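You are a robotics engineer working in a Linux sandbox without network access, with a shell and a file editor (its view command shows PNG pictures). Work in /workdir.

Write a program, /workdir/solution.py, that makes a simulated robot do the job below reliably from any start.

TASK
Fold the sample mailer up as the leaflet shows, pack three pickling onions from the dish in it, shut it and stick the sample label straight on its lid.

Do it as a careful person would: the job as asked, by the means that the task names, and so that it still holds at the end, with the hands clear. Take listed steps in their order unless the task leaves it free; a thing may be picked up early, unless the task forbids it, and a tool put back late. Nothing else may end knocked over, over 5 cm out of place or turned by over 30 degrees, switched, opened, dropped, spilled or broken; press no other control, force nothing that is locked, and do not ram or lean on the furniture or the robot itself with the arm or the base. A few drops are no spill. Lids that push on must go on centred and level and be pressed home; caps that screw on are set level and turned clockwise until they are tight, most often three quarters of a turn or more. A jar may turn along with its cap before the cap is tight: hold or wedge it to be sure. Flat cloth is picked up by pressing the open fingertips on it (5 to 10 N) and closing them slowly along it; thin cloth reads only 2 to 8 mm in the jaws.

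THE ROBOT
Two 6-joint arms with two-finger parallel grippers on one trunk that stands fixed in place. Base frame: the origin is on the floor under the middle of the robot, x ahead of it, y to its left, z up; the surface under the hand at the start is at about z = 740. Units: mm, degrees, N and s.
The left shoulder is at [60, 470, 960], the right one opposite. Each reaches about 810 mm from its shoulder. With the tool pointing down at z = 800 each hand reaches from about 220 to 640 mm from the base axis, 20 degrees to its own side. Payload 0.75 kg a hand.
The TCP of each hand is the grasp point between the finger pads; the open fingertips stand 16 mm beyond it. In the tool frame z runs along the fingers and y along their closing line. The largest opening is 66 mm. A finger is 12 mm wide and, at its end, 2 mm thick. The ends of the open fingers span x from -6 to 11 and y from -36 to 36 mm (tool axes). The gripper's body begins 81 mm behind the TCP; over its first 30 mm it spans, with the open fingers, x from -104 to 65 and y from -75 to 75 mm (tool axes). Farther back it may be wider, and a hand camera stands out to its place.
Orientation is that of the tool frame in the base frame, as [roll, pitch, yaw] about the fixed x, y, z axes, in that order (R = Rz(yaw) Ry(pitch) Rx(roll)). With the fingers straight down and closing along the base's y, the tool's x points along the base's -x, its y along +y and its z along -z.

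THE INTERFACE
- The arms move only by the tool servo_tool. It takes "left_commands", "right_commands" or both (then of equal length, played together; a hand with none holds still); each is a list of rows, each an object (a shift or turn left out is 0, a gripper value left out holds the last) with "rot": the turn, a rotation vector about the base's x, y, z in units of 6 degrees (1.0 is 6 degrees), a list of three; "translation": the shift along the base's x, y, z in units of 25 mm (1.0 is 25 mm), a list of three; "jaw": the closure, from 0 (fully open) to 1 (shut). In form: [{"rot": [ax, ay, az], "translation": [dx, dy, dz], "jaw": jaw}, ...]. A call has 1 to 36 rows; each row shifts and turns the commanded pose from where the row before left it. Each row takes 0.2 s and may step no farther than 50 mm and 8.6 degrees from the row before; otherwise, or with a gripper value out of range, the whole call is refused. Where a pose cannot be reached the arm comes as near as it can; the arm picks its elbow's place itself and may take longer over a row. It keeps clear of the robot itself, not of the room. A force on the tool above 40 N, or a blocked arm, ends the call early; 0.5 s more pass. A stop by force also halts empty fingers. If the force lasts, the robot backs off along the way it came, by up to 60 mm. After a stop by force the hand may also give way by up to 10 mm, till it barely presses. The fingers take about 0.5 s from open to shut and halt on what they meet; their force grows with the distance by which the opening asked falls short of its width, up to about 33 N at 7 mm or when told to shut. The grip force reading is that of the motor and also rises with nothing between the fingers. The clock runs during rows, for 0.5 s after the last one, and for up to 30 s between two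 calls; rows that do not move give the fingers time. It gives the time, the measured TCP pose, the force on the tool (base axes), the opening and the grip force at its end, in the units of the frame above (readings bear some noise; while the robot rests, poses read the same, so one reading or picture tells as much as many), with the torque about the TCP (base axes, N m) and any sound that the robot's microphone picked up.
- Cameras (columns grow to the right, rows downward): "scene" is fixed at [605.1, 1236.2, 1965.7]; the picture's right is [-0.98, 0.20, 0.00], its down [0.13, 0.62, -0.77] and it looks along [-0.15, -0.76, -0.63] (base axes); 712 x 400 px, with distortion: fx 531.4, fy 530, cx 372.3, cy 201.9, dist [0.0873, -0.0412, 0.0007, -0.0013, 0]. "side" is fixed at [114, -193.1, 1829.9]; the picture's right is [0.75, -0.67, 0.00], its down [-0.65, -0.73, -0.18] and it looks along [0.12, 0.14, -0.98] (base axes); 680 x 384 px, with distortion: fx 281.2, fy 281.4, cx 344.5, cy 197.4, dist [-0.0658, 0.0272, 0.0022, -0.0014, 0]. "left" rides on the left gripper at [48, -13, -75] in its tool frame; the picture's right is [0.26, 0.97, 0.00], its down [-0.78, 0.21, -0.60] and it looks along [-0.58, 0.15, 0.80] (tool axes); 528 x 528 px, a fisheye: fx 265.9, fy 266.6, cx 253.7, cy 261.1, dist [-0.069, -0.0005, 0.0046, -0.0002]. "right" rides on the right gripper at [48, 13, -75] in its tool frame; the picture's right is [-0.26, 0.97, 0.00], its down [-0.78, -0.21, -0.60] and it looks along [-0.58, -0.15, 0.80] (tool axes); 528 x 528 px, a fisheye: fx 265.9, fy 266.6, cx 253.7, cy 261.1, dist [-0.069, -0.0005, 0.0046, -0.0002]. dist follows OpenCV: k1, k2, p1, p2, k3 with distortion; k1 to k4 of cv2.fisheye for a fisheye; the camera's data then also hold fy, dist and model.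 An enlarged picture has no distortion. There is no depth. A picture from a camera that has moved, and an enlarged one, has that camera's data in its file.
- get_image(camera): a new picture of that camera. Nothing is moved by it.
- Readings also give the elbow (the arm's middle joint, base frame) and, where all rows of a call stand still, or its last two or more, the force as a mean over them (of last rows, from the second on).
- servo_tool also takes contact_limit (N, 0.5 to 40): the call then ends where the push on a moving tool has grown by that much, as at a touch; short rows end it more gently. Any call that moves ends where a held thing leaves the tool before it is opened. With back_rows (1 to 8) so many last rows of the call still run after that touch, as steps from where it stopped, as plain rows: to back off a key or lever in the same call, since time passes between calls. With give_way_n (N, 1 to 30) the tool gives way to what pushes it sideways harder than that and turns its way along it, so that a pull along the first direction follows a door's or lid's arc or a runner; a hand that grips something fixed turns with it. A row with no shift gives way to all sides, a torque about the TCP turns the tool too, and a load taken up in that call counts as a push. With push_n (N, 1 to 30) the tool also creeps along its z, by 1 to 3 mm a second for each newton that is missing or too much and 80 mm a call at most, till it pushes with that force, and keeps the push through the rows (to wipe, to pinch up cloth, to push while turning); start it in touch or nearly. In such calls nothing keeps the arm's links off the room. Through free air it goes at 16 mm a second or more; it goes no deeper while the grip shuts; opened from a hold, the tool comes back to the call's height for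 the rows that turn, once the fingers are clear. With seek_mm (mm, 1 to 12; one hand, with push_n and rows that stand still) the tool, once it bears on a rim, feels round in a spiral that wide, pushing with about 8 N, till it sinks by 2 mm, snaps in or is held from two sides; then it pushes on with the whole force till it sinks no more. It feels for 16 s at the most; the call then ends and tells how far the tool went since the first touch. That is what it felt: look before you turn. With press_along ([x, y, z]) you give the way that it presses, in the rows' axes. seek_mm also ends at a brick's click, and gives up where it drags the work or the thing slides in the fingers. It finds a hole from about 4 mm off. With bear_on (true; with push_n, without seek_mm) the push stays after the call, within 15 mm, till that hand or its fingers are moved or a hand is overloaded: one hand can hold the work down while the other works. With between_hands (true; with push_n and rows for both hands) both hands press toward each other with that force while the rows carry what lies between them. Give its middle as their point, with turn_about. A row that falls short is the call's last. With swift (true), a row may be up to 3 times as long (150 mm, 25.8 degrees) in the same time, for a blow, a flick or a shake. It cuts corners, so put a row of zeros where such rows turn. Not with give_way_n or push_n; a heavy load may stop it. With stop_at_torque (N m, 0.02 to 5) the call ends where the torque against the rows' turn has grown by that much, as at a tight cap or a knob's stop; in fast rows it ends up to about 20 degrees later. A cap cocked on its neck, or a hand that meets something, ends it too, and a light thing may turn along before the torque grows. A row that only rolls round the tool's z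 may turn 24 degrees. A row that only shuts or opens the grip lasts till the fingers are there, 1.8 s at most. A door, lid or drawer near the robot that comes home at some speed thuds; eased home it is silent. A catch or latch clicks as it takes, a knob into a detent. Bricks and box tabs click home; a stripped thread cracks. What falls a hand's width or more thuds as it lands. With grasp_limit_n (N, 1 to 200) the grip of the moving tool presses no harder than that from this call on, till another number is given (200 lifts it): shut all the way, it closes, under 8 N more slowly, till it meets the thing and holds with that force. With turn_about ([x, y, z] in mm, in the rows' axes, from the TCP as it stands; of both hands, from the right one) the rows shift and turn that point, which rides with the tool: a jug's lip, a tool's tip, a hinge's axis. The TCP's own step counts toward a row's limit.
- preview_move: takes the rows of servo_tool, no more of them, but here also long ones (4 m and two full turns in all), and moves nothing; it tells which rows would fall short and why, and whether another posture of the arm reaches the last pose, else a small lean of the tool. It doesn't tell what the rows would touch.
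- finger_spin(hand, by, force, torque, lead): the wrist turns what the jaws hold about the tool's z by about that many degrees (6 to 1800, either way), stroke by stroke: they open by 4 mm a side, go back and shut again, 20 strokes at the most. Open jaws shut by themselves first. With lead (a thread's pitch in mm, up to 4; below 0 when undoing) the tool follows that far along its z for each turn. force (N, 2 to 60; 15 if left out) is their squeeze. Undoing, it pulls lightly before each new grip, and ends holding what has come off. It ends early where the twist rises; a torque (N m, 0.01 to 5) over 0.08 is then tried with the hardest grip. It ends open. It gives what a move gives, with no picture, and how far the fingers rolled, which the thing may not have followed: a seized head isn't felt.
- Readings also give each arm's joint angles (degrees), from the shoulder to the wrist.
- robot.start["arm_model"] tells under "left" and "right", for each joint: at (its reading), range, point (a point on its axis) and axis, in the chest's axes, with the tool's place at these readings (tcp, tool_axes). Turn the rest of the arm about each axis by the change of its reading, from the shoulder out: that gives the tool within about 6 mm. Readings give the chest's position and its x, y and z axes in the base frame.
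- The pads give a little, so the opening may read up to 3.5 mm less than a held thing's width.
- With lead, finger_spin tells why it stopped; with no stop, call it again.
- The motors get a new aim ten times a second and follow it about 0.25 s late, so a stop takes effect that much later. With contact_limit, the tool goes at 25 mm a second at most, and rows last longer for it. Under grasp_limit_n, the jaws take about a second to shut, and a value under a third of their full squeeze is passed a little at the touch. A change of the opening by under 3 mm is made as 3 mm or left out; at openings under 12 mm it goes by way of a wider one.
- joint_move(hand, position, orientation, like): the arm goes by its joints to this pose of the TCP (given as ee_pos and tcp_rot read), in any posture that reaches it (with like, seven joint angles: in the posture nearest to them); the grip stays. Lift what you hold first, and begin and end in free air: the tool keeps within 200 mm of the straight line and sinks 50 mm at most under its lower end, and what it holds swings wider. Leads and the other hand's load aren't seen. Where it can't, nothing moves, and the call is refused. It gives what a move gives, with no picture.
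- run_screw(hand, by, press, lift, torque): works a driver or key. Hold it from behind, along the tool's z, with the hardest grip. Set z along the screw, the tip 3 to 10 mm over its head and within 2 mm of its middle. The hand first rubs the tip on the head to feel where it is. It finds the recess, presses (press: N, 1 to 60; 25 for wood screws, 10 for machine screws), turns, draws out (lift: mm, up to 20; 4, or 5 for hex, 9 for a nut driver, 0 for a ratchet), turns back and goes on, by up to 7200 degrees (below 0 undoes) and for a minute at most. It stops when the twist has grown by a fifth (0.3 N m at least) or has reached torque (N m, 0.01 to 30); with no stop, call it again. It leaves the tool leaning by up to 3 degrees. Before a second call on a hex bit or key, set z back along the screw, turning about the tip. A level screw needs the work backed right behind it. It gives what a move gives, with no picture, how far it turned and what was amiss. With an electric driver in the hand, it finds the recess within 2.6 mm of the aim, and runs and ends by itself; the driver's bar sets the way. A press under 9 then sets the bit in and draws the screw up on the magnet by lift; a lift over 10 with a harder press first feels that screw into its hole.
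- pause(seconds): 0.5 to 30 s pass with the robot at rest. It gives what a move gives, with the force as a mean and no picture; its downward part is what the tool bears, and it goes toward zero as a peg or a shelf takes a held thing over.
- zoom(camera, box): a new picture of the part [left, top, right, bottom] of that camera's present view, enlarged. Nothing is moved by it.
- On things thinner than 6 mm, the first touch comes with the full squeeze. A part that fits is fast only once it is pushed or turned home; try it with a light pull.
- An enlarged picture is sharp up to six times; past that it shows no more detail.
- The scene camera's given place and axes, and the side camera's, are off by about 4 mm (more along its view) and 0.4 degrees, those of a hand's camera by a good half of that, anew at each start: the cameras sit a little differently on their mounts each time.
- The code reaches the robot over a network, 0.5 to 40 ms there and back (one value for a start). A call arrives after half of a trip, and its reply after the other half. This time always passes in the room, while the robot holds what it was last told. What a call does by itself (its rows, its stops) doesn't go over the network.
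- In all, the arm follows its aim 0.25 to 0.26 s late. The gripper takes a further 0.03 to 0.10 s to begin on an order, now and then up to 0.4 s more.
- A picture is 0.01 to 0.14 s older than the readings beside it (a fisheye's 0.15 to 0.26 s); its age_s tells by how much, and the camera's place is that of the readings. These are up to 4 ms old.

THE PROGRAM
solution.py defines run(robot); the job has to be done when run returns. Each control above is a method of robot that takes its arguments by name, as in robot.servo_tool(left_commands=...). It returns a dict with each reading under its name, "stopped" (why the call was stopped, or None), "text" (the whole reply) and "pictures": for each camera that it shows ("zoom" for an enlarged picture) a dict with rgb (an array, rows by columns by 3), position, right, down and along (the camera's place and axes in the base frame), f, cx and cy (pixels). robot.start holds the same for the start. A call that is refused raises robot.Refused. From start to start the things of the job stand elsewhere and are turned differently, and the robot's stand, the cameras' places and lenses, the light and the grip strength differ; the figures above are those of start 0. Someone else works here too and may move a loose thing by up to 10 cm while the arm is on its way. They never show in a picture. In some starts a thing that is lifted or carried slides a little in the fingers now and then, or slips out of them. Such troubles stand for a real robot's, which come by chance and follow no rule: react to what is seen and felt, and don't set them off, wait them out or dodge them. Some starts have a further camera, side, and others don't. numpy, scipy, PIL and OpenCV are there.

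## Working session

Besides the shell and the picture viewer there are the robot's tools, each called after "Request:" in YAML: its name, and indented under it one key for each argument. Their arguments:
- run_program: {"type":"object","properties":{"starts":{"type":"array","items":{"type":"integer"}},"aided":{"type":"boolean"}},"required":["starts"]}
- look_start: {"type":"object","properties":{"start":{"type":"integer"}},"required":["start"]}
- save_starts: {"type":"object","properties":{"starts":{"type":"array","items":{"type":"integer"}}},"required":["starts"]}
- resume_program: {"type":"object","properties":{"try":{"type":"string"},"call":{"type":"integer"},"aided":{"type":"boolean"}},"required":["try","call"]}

Start 0 reads:
time: 0.0
left_ee_pos: [471.6, 340.1, 1001.4]
left_tcp_rot: [179.6, -0.8, 179.9]
left_ft_force: [-0.8, -0.4, -0.4]
left_moment: [0.02, 0.02, -0.01]
left_gripper_width: 66.0
left_grasp_force: 0.1
left_joint angles: [17.5, 15.3, 0.0, 81.0, -0.1, 84.7, 17.4]
left_elbow: [189.9, 429.0, 1233.8]
right_ee_pos: [345.9, -68.2, 985.4]
right_tcp_rot: [-179.1, -0.5, -179.8]
right_ft_force: [-0.3, -0.8, 0.0]
right_moment: [0.02, -0.02, -0.02]
right_gripper_width: 66.0
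right_grasp_force: 0.1
right_joint angles: [54.6, 28.8, 0.0, 63.0, -0.1, 89.2, 54.4]
right_elbow: [174.0, -309.9, 1194.1]
chest position: [-0.1, 0.2, 960.1]
chest axes: [[1.0, 0.0, 0.0], [0.0, 1.0, 0.0], [0.0, 0.0, 1.0]]
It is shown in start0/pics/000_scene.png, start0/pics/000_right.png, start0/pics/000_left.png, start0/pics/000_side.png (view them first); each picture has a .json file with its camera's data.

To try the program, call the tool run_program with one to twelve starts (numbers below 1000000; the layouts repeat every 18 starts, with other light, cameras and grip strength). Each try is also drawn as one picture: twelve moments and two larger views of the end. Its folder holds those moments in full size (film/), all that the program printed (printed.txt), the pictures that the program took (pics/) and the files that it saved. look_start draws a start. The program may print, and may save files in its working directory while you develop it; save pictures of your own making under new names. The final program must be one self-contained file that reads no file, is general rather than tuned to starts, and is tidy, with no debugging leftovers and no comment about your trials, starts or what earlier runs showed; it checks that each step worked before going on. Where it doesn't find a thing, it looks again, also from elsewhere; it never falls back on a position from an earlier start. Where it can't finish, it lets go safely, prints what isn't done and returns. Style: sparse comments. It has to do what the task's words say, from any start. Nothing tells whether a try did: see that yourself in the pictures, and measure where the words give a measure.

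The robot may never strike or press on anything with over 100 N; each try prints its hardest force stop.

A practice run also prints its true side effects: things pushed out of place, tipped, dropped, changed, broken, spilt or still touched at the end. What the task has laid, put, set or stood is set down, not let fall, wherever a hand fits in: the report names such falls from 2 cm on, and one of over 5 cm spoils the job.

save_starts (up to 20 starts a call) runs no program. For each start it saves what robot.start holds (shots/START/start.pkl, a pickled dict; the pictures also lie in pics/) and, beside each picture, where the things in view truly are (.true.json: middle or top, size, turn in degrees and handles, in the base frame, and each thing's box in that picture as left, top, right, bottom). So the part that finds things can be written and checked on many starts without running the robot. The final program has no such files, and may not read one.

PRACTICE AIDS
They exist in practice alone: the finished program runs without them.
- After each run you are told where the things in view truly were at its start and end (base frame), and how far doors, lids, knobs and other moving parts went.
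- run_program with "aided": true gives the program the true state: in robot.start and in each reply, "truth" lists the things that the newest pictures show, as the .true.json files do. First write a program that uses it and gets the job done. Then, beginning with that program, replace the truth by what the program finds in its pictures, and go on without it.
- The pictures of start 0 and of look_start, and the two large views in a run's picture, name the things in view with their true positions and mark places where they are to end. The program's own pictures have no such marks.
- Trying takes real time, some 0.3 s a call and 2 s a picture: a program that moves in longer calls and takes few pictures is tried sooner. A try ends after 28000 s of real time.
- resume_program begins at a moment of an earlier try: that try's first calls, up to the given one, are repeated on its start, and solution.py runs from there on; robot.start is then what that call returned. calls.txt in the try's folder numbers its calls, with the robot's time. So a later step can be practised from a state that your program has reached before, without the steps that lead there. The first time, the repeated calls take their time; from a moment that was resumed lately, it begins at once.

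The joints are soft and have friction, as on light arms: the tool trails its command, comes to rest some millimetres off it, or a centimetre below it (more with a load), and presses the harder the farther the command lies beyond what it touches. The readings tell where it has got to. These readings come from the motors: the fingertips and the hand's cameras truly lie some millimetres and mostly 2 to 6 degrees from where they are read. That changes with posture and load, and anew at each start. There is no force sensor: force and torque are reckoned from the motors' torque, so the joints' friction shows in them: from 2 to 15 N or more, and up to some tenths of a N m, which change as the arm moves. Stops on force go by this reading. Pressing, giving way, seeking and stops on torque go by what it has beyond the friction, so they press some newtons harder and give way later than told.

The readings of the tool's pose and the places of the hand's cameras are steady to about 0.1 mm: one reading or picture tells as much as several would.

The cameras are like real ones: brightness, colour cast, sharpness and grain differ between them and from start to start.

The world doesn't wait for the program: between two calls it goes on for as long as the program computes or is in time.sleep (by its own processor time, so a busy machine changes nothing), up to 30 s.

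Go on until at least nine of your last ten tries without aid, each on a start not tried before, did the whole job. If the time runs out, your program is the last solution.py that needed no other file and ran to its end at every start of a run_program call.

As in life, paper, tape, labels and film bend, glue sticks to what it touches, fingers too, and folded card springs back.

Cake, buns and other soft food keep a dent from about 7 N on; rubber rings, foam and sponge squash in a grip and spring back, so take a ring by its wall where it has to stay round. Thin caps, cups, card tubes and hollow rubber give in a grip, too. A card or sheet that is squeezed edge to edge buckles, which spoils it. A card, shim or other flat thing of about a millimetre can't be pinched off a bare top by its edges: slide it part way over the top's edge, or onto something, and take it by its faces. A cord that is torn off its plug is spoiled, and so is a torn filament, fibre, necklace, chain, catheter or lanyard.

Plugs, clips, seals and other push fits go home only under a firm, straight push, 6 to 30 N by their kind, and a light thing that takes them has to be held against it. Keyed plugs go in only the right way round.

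```bash
cd /workdir; ls -laR . | head -50; cat start0/pics/*.json; nproc; free -g; python3 -V; pip list 2>/dev/null
```

```text
.:
total 16
drwxr-xr-x  4 agent agent 4096 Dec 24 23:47 .
drwxr-xr-x 22 root  root  4096 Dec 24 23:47 ..
drwxr-xr-x  2 agent agent 4096 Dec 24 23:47 pics
drwxr-xr-x  3 agent agent 4096 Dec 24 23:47 start0

./pics:
total 8
drwxr-xr-x 2 agent agent 4096 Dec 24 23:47 .
drwxr-xr-x 4 agent agent 4096 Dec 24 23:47 ..

./start0:
total 12
drwxr-xr-x 3 agent agent 4096 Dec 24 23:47 .
drwxr-xr-x 4 agent agent 4096 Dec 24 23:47 ..
drwxr-xr-x 2 agent agent 4096 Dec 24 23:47 pics

./start0/pics:
total 1576
drwxr-xr-x 2 agent agent   4096 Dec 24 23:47 .
drwxr-xr-x 3 agent agent   4096 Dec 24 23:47 ..
-rw-r--r-- 1 agent agent    273 Jan  1  1970 000_left.json
-rw-r--r-- 1 agent agent 362954 Jan  1  1970 000_left.png
-rw-r--r-- 1 agent agent    272 Jan  1  1970 000_right.json
-rw-r--r-- 1 agent agent 345822 Jan  1  1970 000_right.png
-rw-r--r-- 1 agent agent    275 Jan  1  1970 000_scene.json
-rw-r--r-- 1 agent agent 470572 Jan  1  1970 000_scene.png
-rw-r--r-- 1 agent agent    275 Jan  1  1970 000_side.json
-rw-r--r-- 1 agent agent 402867 Jan  1  1970 000_side.png
{"position": [424.6, 326.7, 1078.0], "right": [-0.2538, 0.9672, 0.0088], "down": [0.7837, 0.2003, 0.5879], "along": [0.5668, 0.1561, -0.8089], "f": 265.9, "cx": 253.7, "cy": 261.1, "fy": 266.6, "dist": [-0.069, -0.0005, 0.0046, -0.0002], "model": "fisheye", "age_s": 0.244}{"position": [298.8, -53.4, 1060.7], "right": [0.2533, 0.9673, -0.017], "down": [0.78, -0.1938, 0.5949], "along": [0.5721, -0.1639, -0.8036], "f": 265.9, "cx": 253.7, "cy": 261.1, "fy": 266.6, "dist": [-0.069, -0.0005, 0.0046, -0.0002], "model": "fisheye", "age_s": 0.209}{"position": [605.1, 1236.2, 1965.7], "right": [-0.9798, 0.2002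, 0.0], "down": [0.1269, 0.6211, -0.7734], "along": [-0.1548, -0.7578, -0.6339], "f": 531.4, "cx": 372.3, "cy": 201.9, "fy": 530.0, "dist": [0.0873, -0.0412, 0.0007, -0.0013, 0], "model": "radial", "age_s": 0.03}{"position": [114.0, -193.1, 1829.9], "right": [0.7467, -0.6652, 0.0], "down": [-0.654, -0.7341, -0.1829], "along": [0.1217, 0.1366, -0.9831], "f": 281.2, "cx": 344.5, "cy": 197.4, "fy": 281.4, "dist": [-0.0658, 0.0272, 0.0022, -0.0014, 0], "model": "radial", "age_s": 0.048}2
               total        used        free      shared  buff/cache   available
Mem:               3           0           3           0           0           3
Swap:              0           0           0
Python 3.13.15
```

View /workdir/start0/pics/000_scene.png

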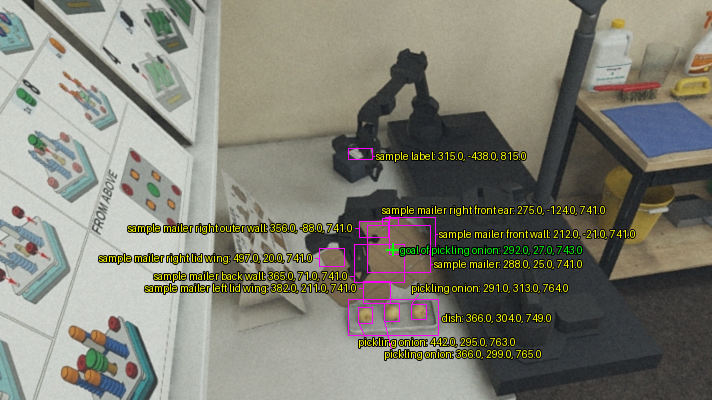

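View /workdir/start0/pics/000_right.png

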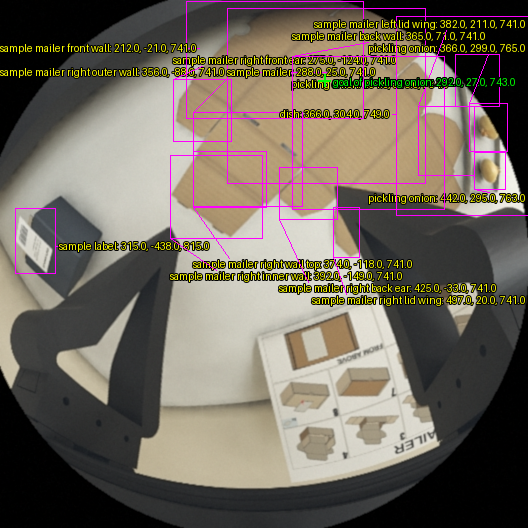

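View /workdir/start0/pics/000_left.png

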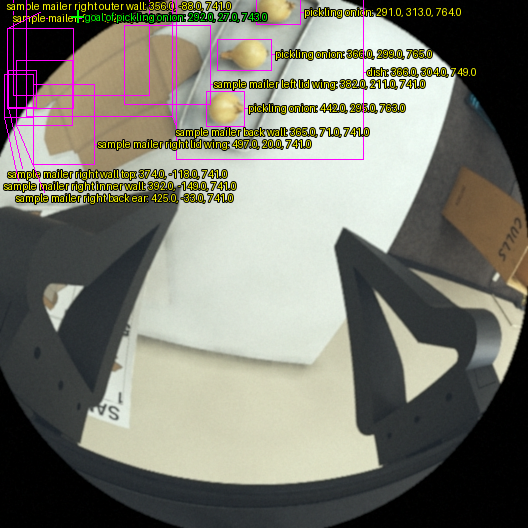

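View /workdir/start0/pics/000_side.png

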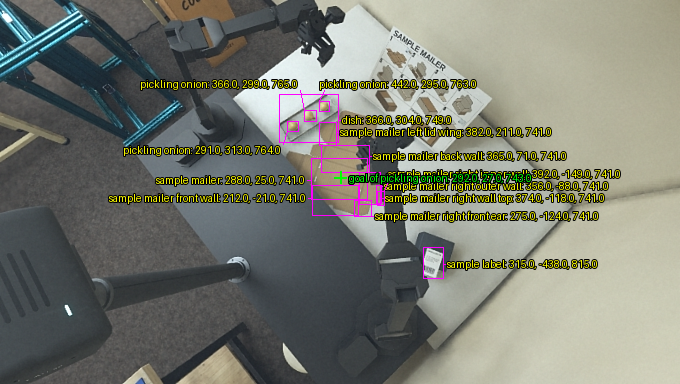

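Request:
save_starts:
  starts: [0,1,2,3,4,5,6,7,8,9,10,11,12,13,14,15,16,17]

```text
shots/0: start.pkl, pics/000_scene.true.json, pics/000_right.true.json, pics/000_left.true.json, pics/000_side.true.json
shots/1: start.pkl, pics/000_scene.true.json, pics/000_right.true.json, pics/000_left.true.json, pics/000_side.true.json
shots/2: start.pkl, pics/000_scene.true.json, pics/000_right.true.json, pics/000_left.true.json, pics/000_side.true.json
shots/3: start.pkl, pics/000_scene.true.json, pics/000_right.true.json, pics/000_left.true.json, pics/000_side.true.json
shots/4: start.pkl, pics/000_scene.true.json, pics/000_right.true.json, pics/000_left.true.json, pics/000_side.true.json
shots/5: start.pkl, pics/000_scene.true.json, pics/000_right.true.json, pics/000_left.true.json, pics/000_side.true.json
shots/6: start.pkl, pics/000_scene.true.json, pics/000_right.true.json, pics/000_left.true.json, pics/000_side.true.json
shots/7: start.pkl, pics/000_scene.true.json, pics/000_right.true.json, pics/000_left.true.json, pics/000_side.true.json
shots/8: start.pkl, pics/000_scene.true.json, pics/000_right.true.json, pics/000_left.true.json, pics/000_side.true.json
shots/9: start.pkl, pics/000_scene.true.json, pics/000_right.true.json, pics/000_left.true.json, pics/000_side.true.json
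shots/10: start.pkl, pics/000_scene.true.json, pics/000_right.true.json, pics/000_left.true.json, pics/000_side.true.json
shots/11: start.pkl, pics/000_scene.true.json, pics/000_right.true.json, pics/000_left.true.json, pics/000_side.true.json
shots/12: start.pkl, pics/000_scene.true.json, pics/000_right.true.json, pics/000_left.true.json, pics/000_side.true.json
shots/13: start.pkl, pics/000_scene.true.json, pics/000_right.true.json, pics/000_left.true.json, pics/000_side.true.json
shots/14: start.pkl, pics/000_scene.true.json, pics/000_right.true.json, pics/000_left.true.json, pics/000_side.true.json
shots/15: start.pkl, pics/000_scene.true.json, pics/000_right.true.json, pics/000_left.true.json, pics/000_side.true.json
shots/16: start.pkl, pics/000_scene.true.json, pics/000_right.true.json, pics/000_left.true.json, pics/000_side.true.json
shots/17: start.pkl, pics/000_scene.true.json, pics/000_right.true.json, pics/000_left.true.json, pics/000_side.true.json
```

```bash
cd /workdir; ls -R shots | head -40; cat shots/0/pics/*scene*.true.json; python3 -c "
import numpy, scipy, cv2, PIL; print(numpy.__version__, scipy.__version__, cv2.__version__, PIL.__version__)
import matplotlib"
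```

```text
shots:
0
1
10
11
12
13
14
15
16
17
2
3
4
5
6
7
8
9

shots/0:
pics
start.pkl

shots/0/pics:
000_left.json
000_left.png
000_left.true.json
000_right.json
000_right.png
000_right.true.json
000_scene.json
000_scene.png
000_scene.true.json
000_side.json
000_side.png
000_side.true.json

shots/1:
pics
{"time_s": 0.0, "things": [{"name": "sample mailer", "centre": [288.0, 25.0, 741.0], "size": [196.0, 113.0, 3.0], "yaw": -59.0, "tilt": 0, "foot_top_z": [740.0, 743.0], "box": [367, 225, 430, 272]}, {"name": "pickling onion", "centre": [442.0, 295.0, 763.0], "size": [38.0, 42.0, 38.0], "yaw": -97.0, "tilt": 0, "foot_top_z": [744.0, 782.0], "box": [358, 307, 372, 323]}, {"name": "sample mailer inside", "top": [292.0, 27.0, 743.0], "size": [152.0, 86.0], "yaw": -59.0}, {"name": "pickling onion", "centre": [291.0, 313.0, 764.0], "size": [40.0, 42.0, 40.0], "yaw": -97.0, "tilt": 0, "foot_top_z": [744.0, 784.0], "box": [411, 304, 426, 319]}, {"name": "pickling onion", "centre": [366.0, 299.0, 765.0], "size": [48.0, 41.0, 41.0], "yaw": -97.0, "tilt": 0, "foot_top_z": [744.0, 785.0], "box": [384, 303, 399, 321]}, {"name": "sample label", "centre": [315.0, -438.0, 815.0], "size": [60.0, 90.0, 0.0], "yaw": -63.0, "tilt": 0, "foot_top_z": [814.0, 816.0], "box": [348, 148, 372, 159]}, {"name": "sample mailer right outer wall", "centre": [356.0, -88.0, 741.0], "moves": "turns", "axis": [-0.86, -0.52, 0.0], "pivot": [339.0, -60.0, 741.0], "now": -0.0, "shut_open": [90.0, 0.0], "box": [359, 221, 388, 237]}, {"name": "sample mailer right wall top", "centre": [374.0, -118.0, 741.0], "moves": "turns", "axis": [-0.86, -0.52, 0.0], "pivot": [372.0, -115.0, 741.0], "now": 0.0, "shut_open": [90.0, 0.0]}, {"name": "sample mailer right front ear", "centre": [275.0, -124.0, 741.0], "handles":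 [[288.0, -138.0, 741.0]], "moves": "turns", "axis": [-0.86, -0.52, 0.0], "pivot": [260.0, -103.0, 741.0], "now": -0.0, "shut_open": [90.0, 0.0], "box": [382, 218, 398, 225]}, {"name": "sample mailer right inner wall", "centre": [392.0, -149.0, 741.0], "handles": [[405.0, -169.0, 741.0]], "moves": "turns", "axis": [-0.86, -0.52, 0.0], "pivot": [376.0, -121.0, 741.0], "now": 0.0, "shut_open": [90.0, 0.0]}, {"name": "sample mailer right back ear", "centre": [425.0, -33.0, 741.0], "handles": [[432.0, -52.0, 741.0]], "moves": "turns", "axis": [-0.86, -0.52, 0.0], "pivot": [414.0, -10.0, 741.0], "now": 0.0, "shut_open": [90.0, 0.0]}, {"name": "dish", "centre": [366.0, 304.0, 749.0], "size": [95.0, 245.0, 18.0], "yaw": -97.0, "tilt": 0, "foot_top_z": [740.0, 758.0], "box": [348, 299, 438, 335]}, {"name": "sample mailer front wall", "centre": [212.0, -21.0, 741.0], "moves": "turns", "axis": [-0.52, 0.86, 0.0], "pivot": [240.0, -5.0, 741.0], "now": 0.0, "shut_open": [90.0, 0.0], "box": [389, 217, 435, 254]}, {"name": "sample mailer back wall", "centre": [365.0, 71.0, 741.0], "moves": "turns", "axis": [0.52, -0.86, 0.0], "pivot": [337.0, 54.0, 741.0], "now": -0.0, "shut_open": [90.0, 0.0], "box": [354, 244, 404, 282]}, {"name": "sample mailer right lid wing", "centre": [497.0, 20.0, 741.0], "handles": [[519.0, 6.0, 741.0]], "moves": "turns", "axis": [-0.86, -0.52, 0.0], "pivot": [483.0, 40.0, 741.0], "now": 0.0, "shut_open": [90.0, 0.0], "box": [319, 248, 344, 266]}, {"name": "sample mailer left lid wing", "centre": [382.0, 211.0, 741.0], "handles": [[379.0, 237.0, 741.0]], "moves": "turns", "axis": [0.86, 0.52, 0.0], "pivot": [393.0, 189.0, 741.0], "now": 0.0, "shut_open": [90.0, 0.0], "box": [363, 281, 390, 303]}]}2.3.5 1.16.1 4.12.0 12.3.0Traceback (most recent call last):
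  File "<string>", line 3, in <module>
    import matplotlib
ModuleNotFoundError: No module named 'matplotlib'
```

```bash
cd /workdir; cat > summ.py <<'E'
import json,glob,pickle,numpy as np
for s in range(18):
    T={}
    for f in glob.glob(f'shots/{s}/pics/*.true.json'):
        for t in json.load(open(f))['things']:
            T[(t['name'],tuple(t.get('centre',t.get('top'))))]=t
    st=pickle.load(open(f'shots/{s}/start.pkl','rb'))
    print('---',s,list(st['pictures']),st['left_ee_pos'],st['right_ee_pos'], st['chest position'] if 'chest position' in st else '')
    for (n,c),t in sorted(T.items()):
        if 'moves' in t: continue
        print('  ',n,c,t.get('size'),t.get('yaw'),t.get('foot_top_z'))
print(st.keys())
for k,v in st.items():
    if k!='pictures': print(k,v)
E
python3 summ.py
```

```text
--- 0 ['scene', 'right', 'left', 'side'] [471.6, 340.1, 1001.4] [345.9, -68.2, 985.4] [-0.1, 0.2, 960.1]
   dish (366.0, 304.0, 749.0) [95.0, 245.0, 18.0] -97.0 [740.0, 758.0]
   pickling onion (291.0, 313.0, 764.0) [40.0, 42.0, 40.0] -97.0 [744.0, 784.0]
   pickling onion (366.0, 299.0, 765.0) [48.0, 41.0, 41.0] -97.0 [744.0, 785.0]
   pickling onion (442.0, 295.0, 763.0) [38.0, 42.0, 38.0] -97.0 [744.0, 782.0]
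   sample label (315.0, -438.0, 815.0) [60.0, 90.0, 0.0] -63.0 [814.0, 816.0]
   sample mailer (288.0, 25.0, 741.0) [196.0, 113.0, 3.0] -59.0 [740.0, 743.0]
   sample mailer inside (292.0, 27.0, 743.0) [152.0, 86.0] -59.0 None
--- 1 ['scene', 'right', 'left', 'side'] [308.3, 172.9, 1070.4] [337.7, -101.2, 975.5] [0.2, -0.1, 960.0]
   pickling onion (351.0, 286.0, 763.0) [38.0, 42.0, 38.0] 78.0 [744.0, 782.0]
   pickling onion (426.0, 275.0, 765.0) [48.0, 41.0, 41.0] 78.0 [744.0, 785.0]
   pickling onion (499.0, 254.0, 764.0) [40.0, 42.0, 40.0] 78.0 [744.0, 784.0]
   sample label (302.0, -378.0, 815.0) [60.0, 90.0, 0.0] -74.0 [814.0, 816.0]
   sample mailer (336.0, -58.0, 741.0) [196.0, 113.0, 3.0] -59.0 [740.0, 743.0]
   sample mailer inside (339.0, -56.0, 743.0) [152.0, 86.0] -59.0 None
--- 2 ['scene', 'right', 'left', 'side'] [423.0, 412.8, 1057.0] [351.0, -29.6, 994.4] [-0.2, 0.0, 960.0]
   pickling onion (341.0, 402.0, 764.0) [40.0, 42.0, 40.0] -157.0 [744.0, 784.0]
   pickling onion (365.0, 330.0, 765.0) [48.0, 41.0, 41.0] -157.0 [744.0, 785.0]
   pickling onion (400.0, 262.0, 763.0) [38.0, 42.0, 38.0] -157.0 [744.0, 782.0]
   sample label (334.0, -396.0, 815.0) [60.0, 90.0, 0.0] -107.0 [814.0, 816.0]
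   sample mailer (288.0, 27.0, 741.0) [196.0, 113.0, 3.0] -80.0 [740.0, 743.0]
   sample mailer inside (292.0, 27.0, 743.0) [152.0, 86.0] -80.0 None
--- 3 ['scene', 'right', 'left', 'side'] [378.7, 317.9, 1032.3] [284.4, -46.9, 1069.7] [-0.2, -0.0, 960.1]
   dish (416.0, 331.0, 749.0) [95.0, 245.0, 18.0] 42.0 [740.0, 758.0]
   pickling onion (365.0, 387.0, 763.0) [38.0, 42.0, 38.0] 42.0 [744.0, 782.0]
   pickling onion (420.0, 334.0, 765.0) [48.0, 41.0, 41.0] 42.0 [744.0, 785.0]
   pickling onion (467.0, 274.0, 764.0) [40.0, 42.0, 40.0] 42.0 [744.0, 784.0]
   sample label (290.0, -420.0, 815.0) [60.0, 90.0, 0.0] -82.0 [814.0, 816.0]
   sample mailer (292.0, -5.0, 741.0) [196.0, 113.0, 3.0] -128.0 [740.0, 743.0]
   sample mailer inside (295.0, -7.0, 743.0) [152.0, 86.0] -128.0 None
--- 4 ['scene', 'right', 'left', 'side'] [365.9, 249.2, 989.6] [283.6, -52.3, 1067.3] [-0.0, 0.1, 959.9]
   dish (335.0, 335.0, 749.0) [95.0, 245.0, 18.0] 164.0 [740.0, 758.0]
   pickling onion (313.0, 262.0, 763.0) [38.0, 42.0, 38.0] 164.0 [744.0, 782.0]
   pickling onion (330.0, 337.0, 765.0) [48.0, 41.0, 41.0] 164.0 [744.0, 785.0]
   pickling onion (357.0, 408.0, 764.0) [40.0, 42.0, 40.0] 164.0 [744.0, 784.0]
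   sample label (316.0, -431.0, 815.0) [60.0, 90.0, 0.0] -84.0 [814.0, 816.0]
   sample mailer (253.0, -23.0, 741.0) [196.0, 113.0, 3.0] -101.0 [740.0, 743.0]
   sample mailer inside (257.0, -23.0, 743.0) [152.0, 86.0] -101.0 None
--- 5 ['scene', 'right', 'left', 'side'] [429.1, 298.3, 1028.6] [346.0, -66.0, 1025.7] [0.2, -0.1, 959.9]
   dish (358.0, 293.0, 749.0) [95.0, 245.0, 18.0] -112.0 [740.0, 758.0]
   pickling onion (288.0, 322.0, 764.0) [40.0, 42.0, 40.0] -112.0 [744.0, 784.0]
   pickling onion (356.0, 289.0, 765.0) [48.0, 41.0, 41.0] -112.0 [744.0, 785.0]
   pickling onion (428.0, 264.0, 763.0) [38.0, 42.0, 38.0] -112.0 [744.0, 782.0]
   sample label (278.0, -434.0, 815.0) [60.0, 90.0, 0.0] -52.0 [814.0, 816.0]
   sample mailer (247.0, 21.0, 741.0) [196.0, 113.0, 3.0] -97.0 [740.0, 743.0]
   sample mailer inside (251.0, 21.0, 743.0) [152.0, 86.0] -97.0 None
--- 6 ['scene', 'right', 'left', 'side'] [370.5, 309.7, 1067.8] [349.4, -45.2, 1012.4] [0.2, -0.2, 960.0]
   pickling onion (277.0, 253.0, 764.0) [40.0, 42.0, 40.0] -16.0 [744.0, 784.0]
   pickling onion (303.0, 324.0, 765.0) [48.0, 41.0, 41.0] -16.0 [744.0, 785.0]
   pickling onion (319.0, 399.0, 763.0) [38.0, 42.0, 38.0] -16.0 [744.0, 782.0]
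   sample label (310.0, -417.0, 815.0) [60.0, 90.0, 0.0] -89.0 [814.0, 816.0]
   sample mailer (257.0, -26.0, 741.0) [196.0, 113.0, 3.0] -119.0 [740.0, 743.0]
   sample mailer inside (261.0, -28.0, 743.0) [152.0, 86.0] -119.0 None
--- 7 ['scene', 'right', 'left', 'side'] [360.3, 210.6, 1049.4] [341.4, -86.0, 1032.2] [0.1, 0.1, 960.1]
   dish (348.0, 277.0, 749.0) [95.0, 245.0, 18.0] -90.0 [740.0, 758.0]
   pickling onion (272.0, 278.0, 764.0) [40.0, 42.0, 40.0] -90.0 [744.0, 784.0]
   pickling onion (348.0, 272.0, 765.0) [48.0, 41.0, 41.0] -90.0 [744.0, 785.0]
   pickling onion (424.0, 277.0, 763.0) [38.0, 42.0, 38.0] -90.0 [744.0, 782.0]
   sample label (338.0, -425.0, 815.0) [60.0, 90.0, 0.0] -69.0 [814.0, 816.0]
   sample mailer (338.0, -23.0, 741.0) [196.0, 113.0, 3.0] -60.0 [740.0, 743.0]
   sample mailer inside (341.0, -21.0, 743.0) [152.0, 86.0] -60.0 None
--- 8 ['scene', 'right', 'left', 'side'] [347.7, 232.1, 1057.6] [348.0, -52.4, 1018.9] [0.1, 0.0, 960.0]
   pickling onion (363.0, 276.0, 764.0) [40.0, 42.0, 40.0] -81.0 [744.0, 784.0]
   pickling onion (438.0, 283.0, 765.0) [48.0, 41.0, 41.0] -81.0 [744.0, 785.0]
   pickling onion (512.0, 300.0, 763.0) [38.0, 42.0, 38.0] -81.0 [744.0, 782.0]
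   sample label (301.0, -395.0, 815.0) [60.0, 90.0, 0.0] -112.0 [814.0, 816.0]
   sample mailer (237.0, 3.0, 741.0) [196.0, 113.0, 3.0] -97.0 [740.0, 743.0]
   sample mailer inside (241.0, 2.0, 743.0) [152.0, 86.0] -97.0 None
--- 9 ['scene', 'right', 'left', 'side'] [310.0, 169.2, 1078.5] [338.5, -95.6, 994.7] [-0.1, -0.1, 960.0]
   pickling onion (312.0, 299.0, 764.0) [40.0, 42.0, 40.0] -108.0 [744.0, 784.0]
   pickling onion (382.0, 271.0, 765.0) [48.0, 41.0, 41.0] -108.0 [744.0, 785.0]
   pickling onion (456.0, 251.0, 763.0) [38.0, 42.0, 38.0] -108.0 [744.0, 782.0]
   sample label (395.0, -406.0, 815.0) [60.0, 90.0, 0.0] -113.0 [814.0, 816.0]
   sample mailer (274.0, -52.0, 741.0) [196.0, 113.0, 3.0] -61.0 [740.0, 743.0]
   sample mailer inside (277.0, -50.0, 743.0) [152.0, 86.0] -61.0 None
--- 10 ['scene', 'right', 'left', 'side'] [414.3, 395.0, 1025.7] [286.8, -26.0, 1010.5] [-0.0, 0.1, 960.1]
   dish (365.0, 380.0, 749.0) [95.0, 245.0, 18.0] -84.0 [740.0, 758.0]
   pickling onion (290.0, 372.0, 764.0) [40.0, 42.0, 40.0] -84.0 [744.0, 784.0]
   pickling onion (365.0, 375.0, 765.0) [48.0, 41.0, 41.0] -84.0 [744.0, 785.0]
   pickling onion (441.0, 388.0, 763.0) [38.0, 42.0, 38.0] -84.0 [744.0, 782.0]
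   sample label (277.0, -361.0, 815.0) [60.0, 90.0, 0.0] -92.0 [814.0, 816.0]
   sample mailer (266.0, 9.0, 741.0) [196.0, 113.0, 3.0] -54.0 [740.0, 743.0]
   sample mailer inside (269.0, 11.0, 743.0) [152.0, 86.0] -54.0 None
--- 11 ['scene', 'right', 'left', 'side'] [440.3, 386.7, 1042.6] [343.7, -74.1, 979.5] [0.1, -0.1, 960.1]
   dish (366.0, 304.0, 749.0) [95.0, 245.0, 18.0] -105.0 [740.0, 758.0]
   pickling onion (293.0, 324.0, 764.0) [40.0, 42.0, 40.0] -105.0 [744.0, 784.0]
   pickling onion (364.0, 299.0, 765.0) [48.0, 41.0, 41.0] -105.0 [744.0, 785.0]
   pickling onion (439.0, 284.0, 763.0) [38.0, 42.0, 38.0] -105.0 [744.0, 782.0]
   sample label (257.0, -368.0, 815.0) [60.0, 90.0, 0.0] -108.0 [814.0, 816.0]
   sample mailer (288.0, 25.0, 741.0) [196.0, 113.0, 3.0] -72.0 [740.0, 743.0]
   sample mailer inside (292.0, 27.0, 743.0) [152.0, 86.0] -72.0 None
--- 12 ['scene', 'right', 'left', 'side'] [361.7, 209.3, 1048.6] [348.8, -49.3, 1002.7] [0.0, 0.0, 959.9]
   pickling onion (265.0, 341.0, 763.0) [38.0, 42.0, 38.0] 68.0 [744.0, 782.0]
   pickling onion (337.0, 317.0, 765.0) [48.0, 41.0, 41.0] 68.0 [744.0, 785.0]
   pickling onion (406.0, 285.0, 764.0) [40.0, 42.0, 40.0] 68.0 [744.0, 784.0]
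   sample label (273.0, -409.0, 815.0) [60.0, 90.0, 0.0] -108.0 [814.0, 816.0]
   sample mailer (316.0, -47.0, 741.0) [196.0, 113.0, 3.0] -95.0 [740.0, 743.0]
   sample mailer inside (320.0, -47.0, 743.0) [152.0, 86.0] -95.0 None
--- 13 ['scene', 'right', 'left', 'side'] [376.7, 178.1, 980.0] [324.8, -136.8, 1025.0] [0.1, -0.0, 960.1]
   dish (346.0, 265.0, 749.0) [95.0, 245.0, 18.0] -86.0 [740.0, 758.0]
   pickling onion (271.0, 261.0, 764.0) [40.0, 42.0, 40.0] -86.0 [744.0, 784.0]
   pickling onion (346.0, 261.0, 765.0) [48.0, 41.0, 41.0] -86.0 [744.0, 785.0]
   pickling onion (422.0, 270.0, 763.0) [38.0, 42.0, 38.0] -86.0 [744.0, 782.0]
   sample label (254.0, -446.0, 815.0) [60.0, 90.0, 0.0] -94.0 [814.0, 816.0]
   sample mailer (324.0, -72.0, 741.0) [196.0, 113.0, 3.0] -81.0 [740.0, 743.0]
   sample mailer inside (328.0, -72.0, 743.0) [152.0, 86.0] -81.0 None
--- 14 ['scene', 'right', 'left', 'side'] [331.0, 366.3, 1029.2] [286.7, -32.2, 1070.1] [0.0, 0.1, 960.1]
   dish (323.0, 356.0, 749.0) [95.0, 245.0, 18.0] -93.0 [740.0, 758.0]
   pickling onion (247.0, 361.0, 764.0) [40.0, 42.0, 40.0] -93.0 [744.0, 784.0]
   pickling onion (322.0, 351.0, 765.0) [48.0, 41.0, 41.0] -93.0 [744.0, 785.0]
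   pickling onion (399.0, 352.0, 763.0) [38.0, 42.0, 38.0] -93.0 [744.0, 782.0]
   sample label (322.0, -322.0, 815.0) [60.0, 90.0, 0.0] -87.0 [814.0, 816.0]
   sample mailer (330.0, 52.0, 741.0) [196.0, 113.0, 3.0] -119.0 [740.0, 743.0]
   sample mailer inside (333.0, 50.0, 743.0) [152.0, 86.0] -119.0 None
--- 15 ['scene', 'right', 'left', 'side'] [391.1, 273.7, 976.1] [342.1, -82.7, 993.4] [0.1, 0.0, 960.0]
   dish (334.0, 322.0, 749.0) [95.0, 245.0, 18.0] -97.0 [740.0, 758.0]
   pickling onion (259.0, 331.0, 764.0) [40.0, 42.0, 40.0] -97.0 [744.0, 784.0]
   pickling onion (333.0, 317.0, 765.0) [48.0, 41.0, 41.0] -97.0 [744.0, 785.0]
   pickling onion (410.0, 313.0, 763.0) [38.0, 42.0, 38.0] -97.0 [744.0, 782.0]
   sample label (319.0, -430.0, 815.0) [60.0, 90.0, 0.0] -53.0 [814.0, 816.0]
   sample mailer (329.0, 24.0, 741.0) [196.0, 113.0, 3.0] -114.0 [740.0, 743.0]
   sample mailer inside (332.0, 22.0, 743.0) [152.0, 86.0] -114.0 None
--- 16 ['scene', 'right', 'left', 'side'] [353.4, 223.1, 1072.5] [275.8, -84.3, 1059.7] [-0.1, 0.0, 960.1]
   dish (375.0, 277.0, 749.0) [95.0, 245.0, 18.0] 99.0 [740.0, 758.0]
   pickling onion (300.0, 266.0, 763.0) [38.0, 42.0, 38.0] 99.0 [744.0, 782.0]
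   pickling onion (374.0, 282.0, 765.0) [48.0, 41.0, 41.0] 99.0 [744.0, 785.0]
   pickling onion (450.0, 288.0, 764.0) [40.0, 42.0, 40.0] 99.0 [744.0, 784.0]
   sample label (319.0, -439.0, 815.0) [60.0, 90.0, 0.0] -66.0 [814.0, 816.0]
   sample mailer (251.0, -28.0, 741.0) [196.0, 113.0, 3.0] -77.0 [740.0, 743.0]
   sample mailer inside (255.0, -27.0, 743.0) [152.0, 86.0] -77.0 None
--- 17 ['scene', 'right', 'left', 'side'] [381.0, 377.4, 1027.8] [288.7, -17.1, 1078.8] [-0.1, 0.0, 960.0]
   dish (345.0, 337.0, 749.0) [95.0, 245.0, 18.0] 30.0 [740.0, 758.0]
   pickling onion (308.0, 403.0, 763.0) [38.0, 42.0, 38.0] 30.0 [744.0, 782.0]
   pickling onion (349.0, 339.0, 765.0) [48.0, 41.0, 41.0] 30.0 [744.0, 785.0]
   pickling onion (383.0, 271.0, 764.0) [40.0, 42.0, 40.0] 30.0 [744.0, 784.0]
   sample label (311.0, -379.0, 815.0) [60.0, 90.0, 0.0] -124.0 [814.0, 816.0]
   sample mailer (231.0, 23.0, 741.0) [196.0, 113.0, 3.0] -91.0 [740.0, 743.0]
   sample mailer inside (235.0, 23.0, 743.0) [152.0, 86.0] -91.0 None
dict_keys(['stopped', 'text', 'time', 'left_ee_pos', 'left_tcp_rot', 'left_ft_force', 'left_moment', 'left_gripper_width', 'left_grasp_force', 'left_joint angles', 'left_elbow', 'right_ee_pos', 'right_tcp_rot', 'right_ft_force', 'right_moment', 'right_gripper_width', 'right_grasp_force', 'right_joint angles', 'right_elbow', 'chest position', 'chest axes', 'pictures', 'arm_model'])
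stopped None
text time: 0.0
left_ee_pos: [381.0, 377.4, 1027.8]
left_tcp_rot: [179.7, -0.7, 179.9]
left_ft_force: [-0.8, 1.0, -0.8]
left_moment: [0.04, 0.0, -0.01]
left_gripper_width: 65.9
left_grasp_force: 0.1
left_joint angles: [16.1, -3.9, 0.0, 100.8, 0.0, 83.9, 15.9]
left_elbow: [98.1, 459.0, 1263.0]
right_ee_pos: [288.7, -17.1, 1078.8]
right_tcp_rot: [-179.1, -0.4, -179.8]
right_ft_force: [-1.2, -1.2, -1.1]
right_moment: [0.07, 0.0, -0.01]
right_gripper_width: 65.9
right_grasp_force: 0.2
right_joint angles: [63.2, 40.6, 0.0, 23.9, 0.0, 116.6, 62.9]
right_elbow: [168.0, -255.1, 1149.0]
chest position: [-0.1, 0.0, 960.0]
chest axes: [[1.0, -0.0002, 0.0], [0.0002, 1.0, 0.0], [0.0, 0.0, 1.0]]
time 0.0
left_ee_pos [381.0, 377.4, 1027.8]
left_tcp_rot [179.7, -0.7, 179.9]
left_ft_force [-0.8, 1.0, -0.8]
left_moment [0.04, 0.0, -0.01]
left_gripper_width 65.9
left_grasp_force 0.1
left_joint angles [16.1, -3.9, 0.0, 100.8, 0.0, 83.9, 15.9]
left_elbow [98.1, 459.0, 1263.0]
right_ee_pos [288.7, -17.1, 1078.8]
right_tcp_rot [-179.1, -0.4, -179.8]
right_ft_force [-1.2, -1.2, -1.1]
right_moment [0.07, 0.0, -0.01]
right_gripper_width 65.9
right_grasp_force 0.2
right_joint angles [63.2, 40.6, 0.0, 23.9, 0.0, 116.6, 62.9]
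right_elbow [168.0, -255.1, 1149.0]
chest position [-0.1, 0.0, 960.0]
chest axes [[1.0, -0.0002, 0.0], [0.0002, 1.0, 0.0], [0.0, 0.0, 1.0]]
arm_model {'left': {'at': [16.08, -3.9, 0.0, 100.79, -0.02, 83.94, 15.93], 'range': [[-175.0, 175.0], [-104.0, 70.0], [0.0, 0.0], [2.0, 178.0], [-175.0, 175.0], [-105.0, 126.0], [-175.0, 175.0]], 'point': [[60.0, 470.0, -48.1], [60.0, 470.0, 0.0], [60.0, 470.0, 0.0], [97.5, 459.2, 303.4], [288.3, 404.2, 279.4], [383.6, 376.7, 267.4], [382.2, 377.2, 162.7]], 'axis': [[0.0, 0.0, -1.0], [0.277, 0.9609, 0.0], [0.0, 0.0, 0.0], [0.277, 0.9609, 0.0], [-0.9539, 0.275, 0.1199], [0.277, 0.9609, 0.0004], [0.0138, -0.0044, 0.9999]], 'slides': [False, False, False, False, False, False, False], 'tcp': [381.0, 377.6, 67.7], 'tool_axes': [[-0.9999, 0.0019, 0.013], [0.002, 1.0, 0.0044], [-0.013, 0.0044, -0.9999]]}, 'right': {'at': [63.21, 40.59, 0.0, 23.86, 0.03, 116.59, 62.93], 'range': [[-175.0, 175.0], [-104.0, 70.0], [0.0, 0.0], [2.0, 178.0], [-175.0, 175.0], [-105.0, 126.0], [-175.0, 175.0]], 'point': [[60.0, -470.0, -48.0], [60.0, -470.0, 0.0], [60.0, -470.0, 0.0], [168.3, -255.4, 189.1], [249.7, -94.3, 275.4], [290.3, -13.8, 318.5], [289.4, -15.5, 213.8]], 'axis': [[0.0, 0.0, 1.0], [-0.8927, 0.4507, 0.0], [0.0, 0.0, 0.0], [-0.8927, 0.4507, 0.0], [0.4066, 0.8053, 0.4314], [-0.8928, 0.4505, 0.0004], [-0.0085, -0.0159, -0.9998]], 'slides': [False, False, False, False, False, False, False], 'tcp': [288.7, -17.0, 118.8], 'tool_axes': [[-1.0, -0.0042, 0.0078], [-0.0043, 0.9999, -0.0159], [-0.0077, -0.0159, -0.9998]]}}
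```

```bash
cd /workdir; cat > mont.py <<'E'
import sys
from PIL import Image, ImageDraw
def mont(files,out,cols=3,scale=1.0,labels=None):
    ims=[Image.open(f).convert('RGB') for f in files]
    ims=[i.resize((int(i.width*scale),int(i.height*scale)),Image.LANCZOS) for i in ims]
    w=max(i.width for i in ims);h=max(i.height for i in ims)
    M=Image.new('RGB',(w*cols,h*((len(ims)+cols-1)//cols)))
    d=ImageDraw.Draw(M)
    for k,i in enumerate(ims):
        M.paste(i,((k%cols)*w,(k//cols)*h)); d.text(((k%cols)*w+3,(k//cols)*h+3),labels[k] if labels else files[k][-28:],fill=(255,255,0))
    M.save(out)
if __name__=='__main__':
    mont(sys.argv[4:],sys.argv[1],int(sys.argv[2]),float(sys.argv[3]))
E
mkdir -p v; python3 mont.py v/a.png 3 0.9 shots/{0,1,2,3,4,5,6,7,8}/pics/000_scene.png;python3 mont.py v/b.png 3 0.9 shots/{9,10,11,12,13,14,15,16,17}/pics/000_scene.png
```

```text
(no output)
```

View /workdir/v/a.png

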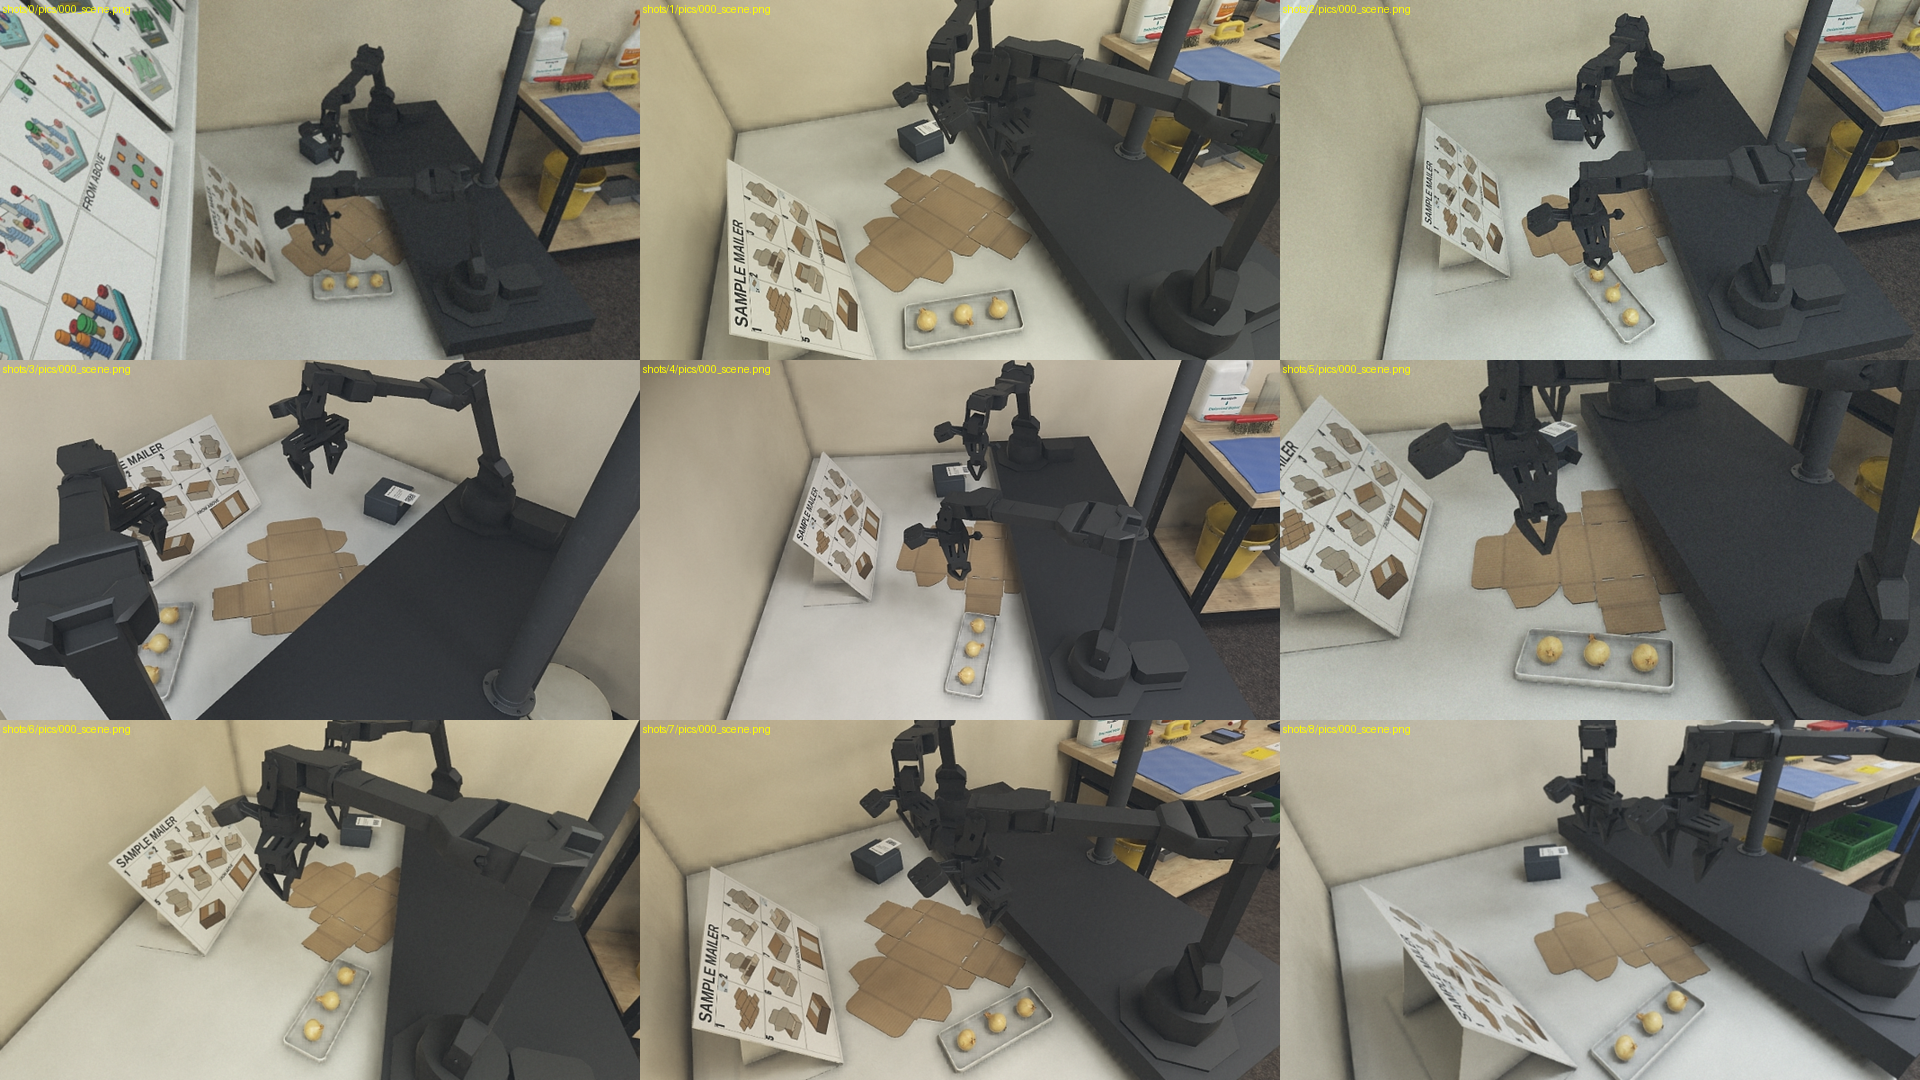

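```bash
cd /workdir; cat > solution.py <<'E'
import numpy as np
def run(robot):
    r=robot.zoom(camera='scene',box=[80,160,280,400])
    print(r['text'])
    robot.zoom(camera='scene',box=[90,175,200,290])
    robot.zoom(camera='scene',box=[90,280,200,395])
    robot.zoom(camera='scene',box=[150,210,270,310])
    robot.zoom(camera='scene',box=[150,300,270,400])
    robot.zoom(camera='scene',box=[230,170,450,330])
    robot.zoom(camera='scene',box=[270,120,360,190])
    r=robot.zoom(camera='side',box=[300,0,560,200])
    print({k:(v if k!='rgb' else v.shape) for k,v in r['pictures']['zoom'].items()})
E
```

```text
(no output)
```

Request:
run_program:
  starts: [1]
  aided: true

```text
start 1: the program ran to its end; ended at 0 s after 8 calls; force stops 0; side effects: none; picture: runs/002_start1/film.png
truly, at the start (base frame, mm): sample mailer middle [336.0, -58.0, 741.0], turned -59.0 degrees; pickling onion middle [351.0, 286.0, 763.0], turned 78.0 degrees; sample mailer inside top [339.0, -56.0, 743.0], turned -59.0 degrees; pickling onion middle [499.0, 254.0, 764.0], turned 78.0 degrees; pickling onion middle [426.0, 275.0, 765.0], turned 78.0 degrees; sample label middle [302.0, -378.0, 815.0], turned -74.0 degrees; sample mailer front wall middle [259.0, -103.0, 741.0], turned to 0.0 degrees (shut 90.0, open 0.0); sample mailer right outer wall middle [403.0, -171.0, 741.0], turned to -0.0 degrees (shut 90.0, open 0.0); sample mailer right front ear middle [322.0, -206.0, 741.0], turned to -0.0 degrees (shut 90.0, open 0.0); sample mailer back wall middle [412.0, -13.0, 741.0], turned to -0.0 degrees (shut 90.0, open 0.0); sample mailer right wall top middle [421.0, -202.0, 741.0], turned to 0.0 degrees (shut 90.0, open 0.0); sample mailer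 right back ear middle [472.0, -117.0, 741.0], turned to 0.0 degrees (shut 90.0, open 0.0); sample mailer left outer wall middle [269.0, 55.0, 741.0], turned to -0.0 degrees (shut 90.0, open 0.0); sample mailer left front ear middle [199.0, 0.0, 741.0], turned to -0.0 degrees (shut 90.0, open 0.0); sample mailer right inner wall middle [439.0, -232.0, 741.0], turned to 0.0 degrees (shut 90.0, open 0.0); sample mailer left back ear middle [350.0, 90.0, 741.0], turned to 0.0 degrees (shut 90.0, open 0.0)
truly, at the end (base frame, mm): sample mailer middle [336.0, -58.0, 741.0], turned -59.0 degrees; pickling onion middle [351.0, 286.0, 763.0], turned 78.0 degrees; sample mailer inside top [339.0, -56.0, 743.0], turned -59.0 degrees; pickling onion middle [499.0, 254.0, 764.0], turned 78.0 degrees; pickling onion middle [426.0, 275.0, 765.0], turned 78.0 degrees; sample label middle [302.0, -378.0, 815.0], turned -74.0 degrees; sample mailer front wall middle [259.0, -103.0, 741.0], turned to 0.0 degrees (shut 90.0, open 0.0); sample mailer right outer wall middle [403.0, -171.0, 741.0], turned to -0.0 degrees (shut 90.0, open 0.0); sample mailer right front ear middle [322.0, -206.0, 741.0], turned to -0.0 degrees (shut 90.0, open 0.0); sample mailer back wall middle [412.0, -13.0, 741.0], turned to -0.0 degrees (shut 90.0, open 0.0); sample mailer right wall top middle [421.0, -202.0, 741.0], turned to 0.0 degrees (shut 90.0, open 0.0); sample mailer right back ear middle [472.0, -117.0, 741.0], turned to 0.0 degrees (shut 90.0, open 0.0); sample mailer left outer wall middle [269.0, 55.0, 741.0], turned to -0.0 degrees (shut 90.0, open 0.0); sample mailer left front ear middle [199.0, 0.0, 741.0], turned to -0.0 degrees (shut 90.0, open 0.0); sample mailer right inner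 wall middle [439.0, -232.0, 741.0], turned to 0.0 degrees (shut 90.0, open 0.0); sample mailer left back ear middle [350.0, 90.0, 741.0], turned to 0.0 degrees (shut 90.0, open 0.0)
truly, parts that move: sample mailer front wall turns from 90 (shut) to 0 (open) degrees: 0 at the start, 0 to 0 on the way, 0 at the end; sample mailer right outer wall turns from 90 (shut) to 0 (open) degrees: -0 at the start, -0 to -0 on the way, -0 at the end; sample mailer right front ear turns from 90 (shut) to 0 (open) degrees: -0 at the start, -0 to -0 on the way, -0 at the end; sample mailer back wall turns from 90 (shut) to 0 (open) degrees: -0 at the start, -0 to -0 on the way, -0 at the end; sample mailer right wall top turns from 90 (shut) to 0 (open) degrees: 0 at the start, 0 to 0 on the way, 0 at the end; sample mailer right back ear turns from 90 (shut) to 0 (open) degrees: 0 at the start, 0 to 0 on the way, 0 at the end; sample mailer left outer wall turns from 90 (shut) to 0 (open) degrees: -0 at the start, -0 to -0 on the way, -0 at the end; sample mailer left front ear turns from 90 (shut) to 0 (open) degrees: -0 at the start, -0 to -0 on the way, -0 at the end
1.69 times; it has an f, cx and cy of its own
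{'position': array([-193.1,  389.2, 1518.5]), 'right': array([-0.6927, -0.7212,  0.    ]), 'down': array([-0.487 ,  0.4678, -0.7375]), 'along': array([ 0.5319, -0.5109, -0.6753]), 'f': 871.2, 'cx': 174.6, 'cy': 380.0, 'age_s': 0.069, 'rgb': (385, 680, 3)}
```

```bash
cd /workdir; ls runs/002_start1 runs/002_start1/*/; cat runs/002_start1/calls.txt; python3 mont.py v/a.png 3 1.0 runs/002_start1/pics/00[1-6]*zoom*.png
```

```text
runs/002_start1:
calls.txt
film
film.png
pics
printed.txt
solution.py

runs/002_start1/film/:
00_0s.png
01_0s.png
02_0s.png
03_0s.png
04_0s.png
05_0s.png
06_0s.png
07_0s.png
08_0s.png
09_0s.png
10_0s.png
11_0s.png

runs/002_start1/pics/:
000_left.json
000_left.png
000_right.json
000_right.png
000_scene.json
000_scene.png
000_side.json
000_side.png
001_zoom.json
001_zoom.png
002_zoom.json
002_zoom.png
003_zoom.json
003_zoom.png
004_zoom.json
004_zoom.png
005_zoom.json
005_zoom.png
006_zoom.json
006_zoom.png
007_zoom.json
007_zoom.png
008_zoom.json
008_zoom.png
1 0.0 s zoom
2 0.1 s zoom
3 0.1 s zoom
4 0.1 s zoom
5 0.2 s zoom
6 0.2 s zoom
7 0.2 s zoom
8 0.3 s zoom
```

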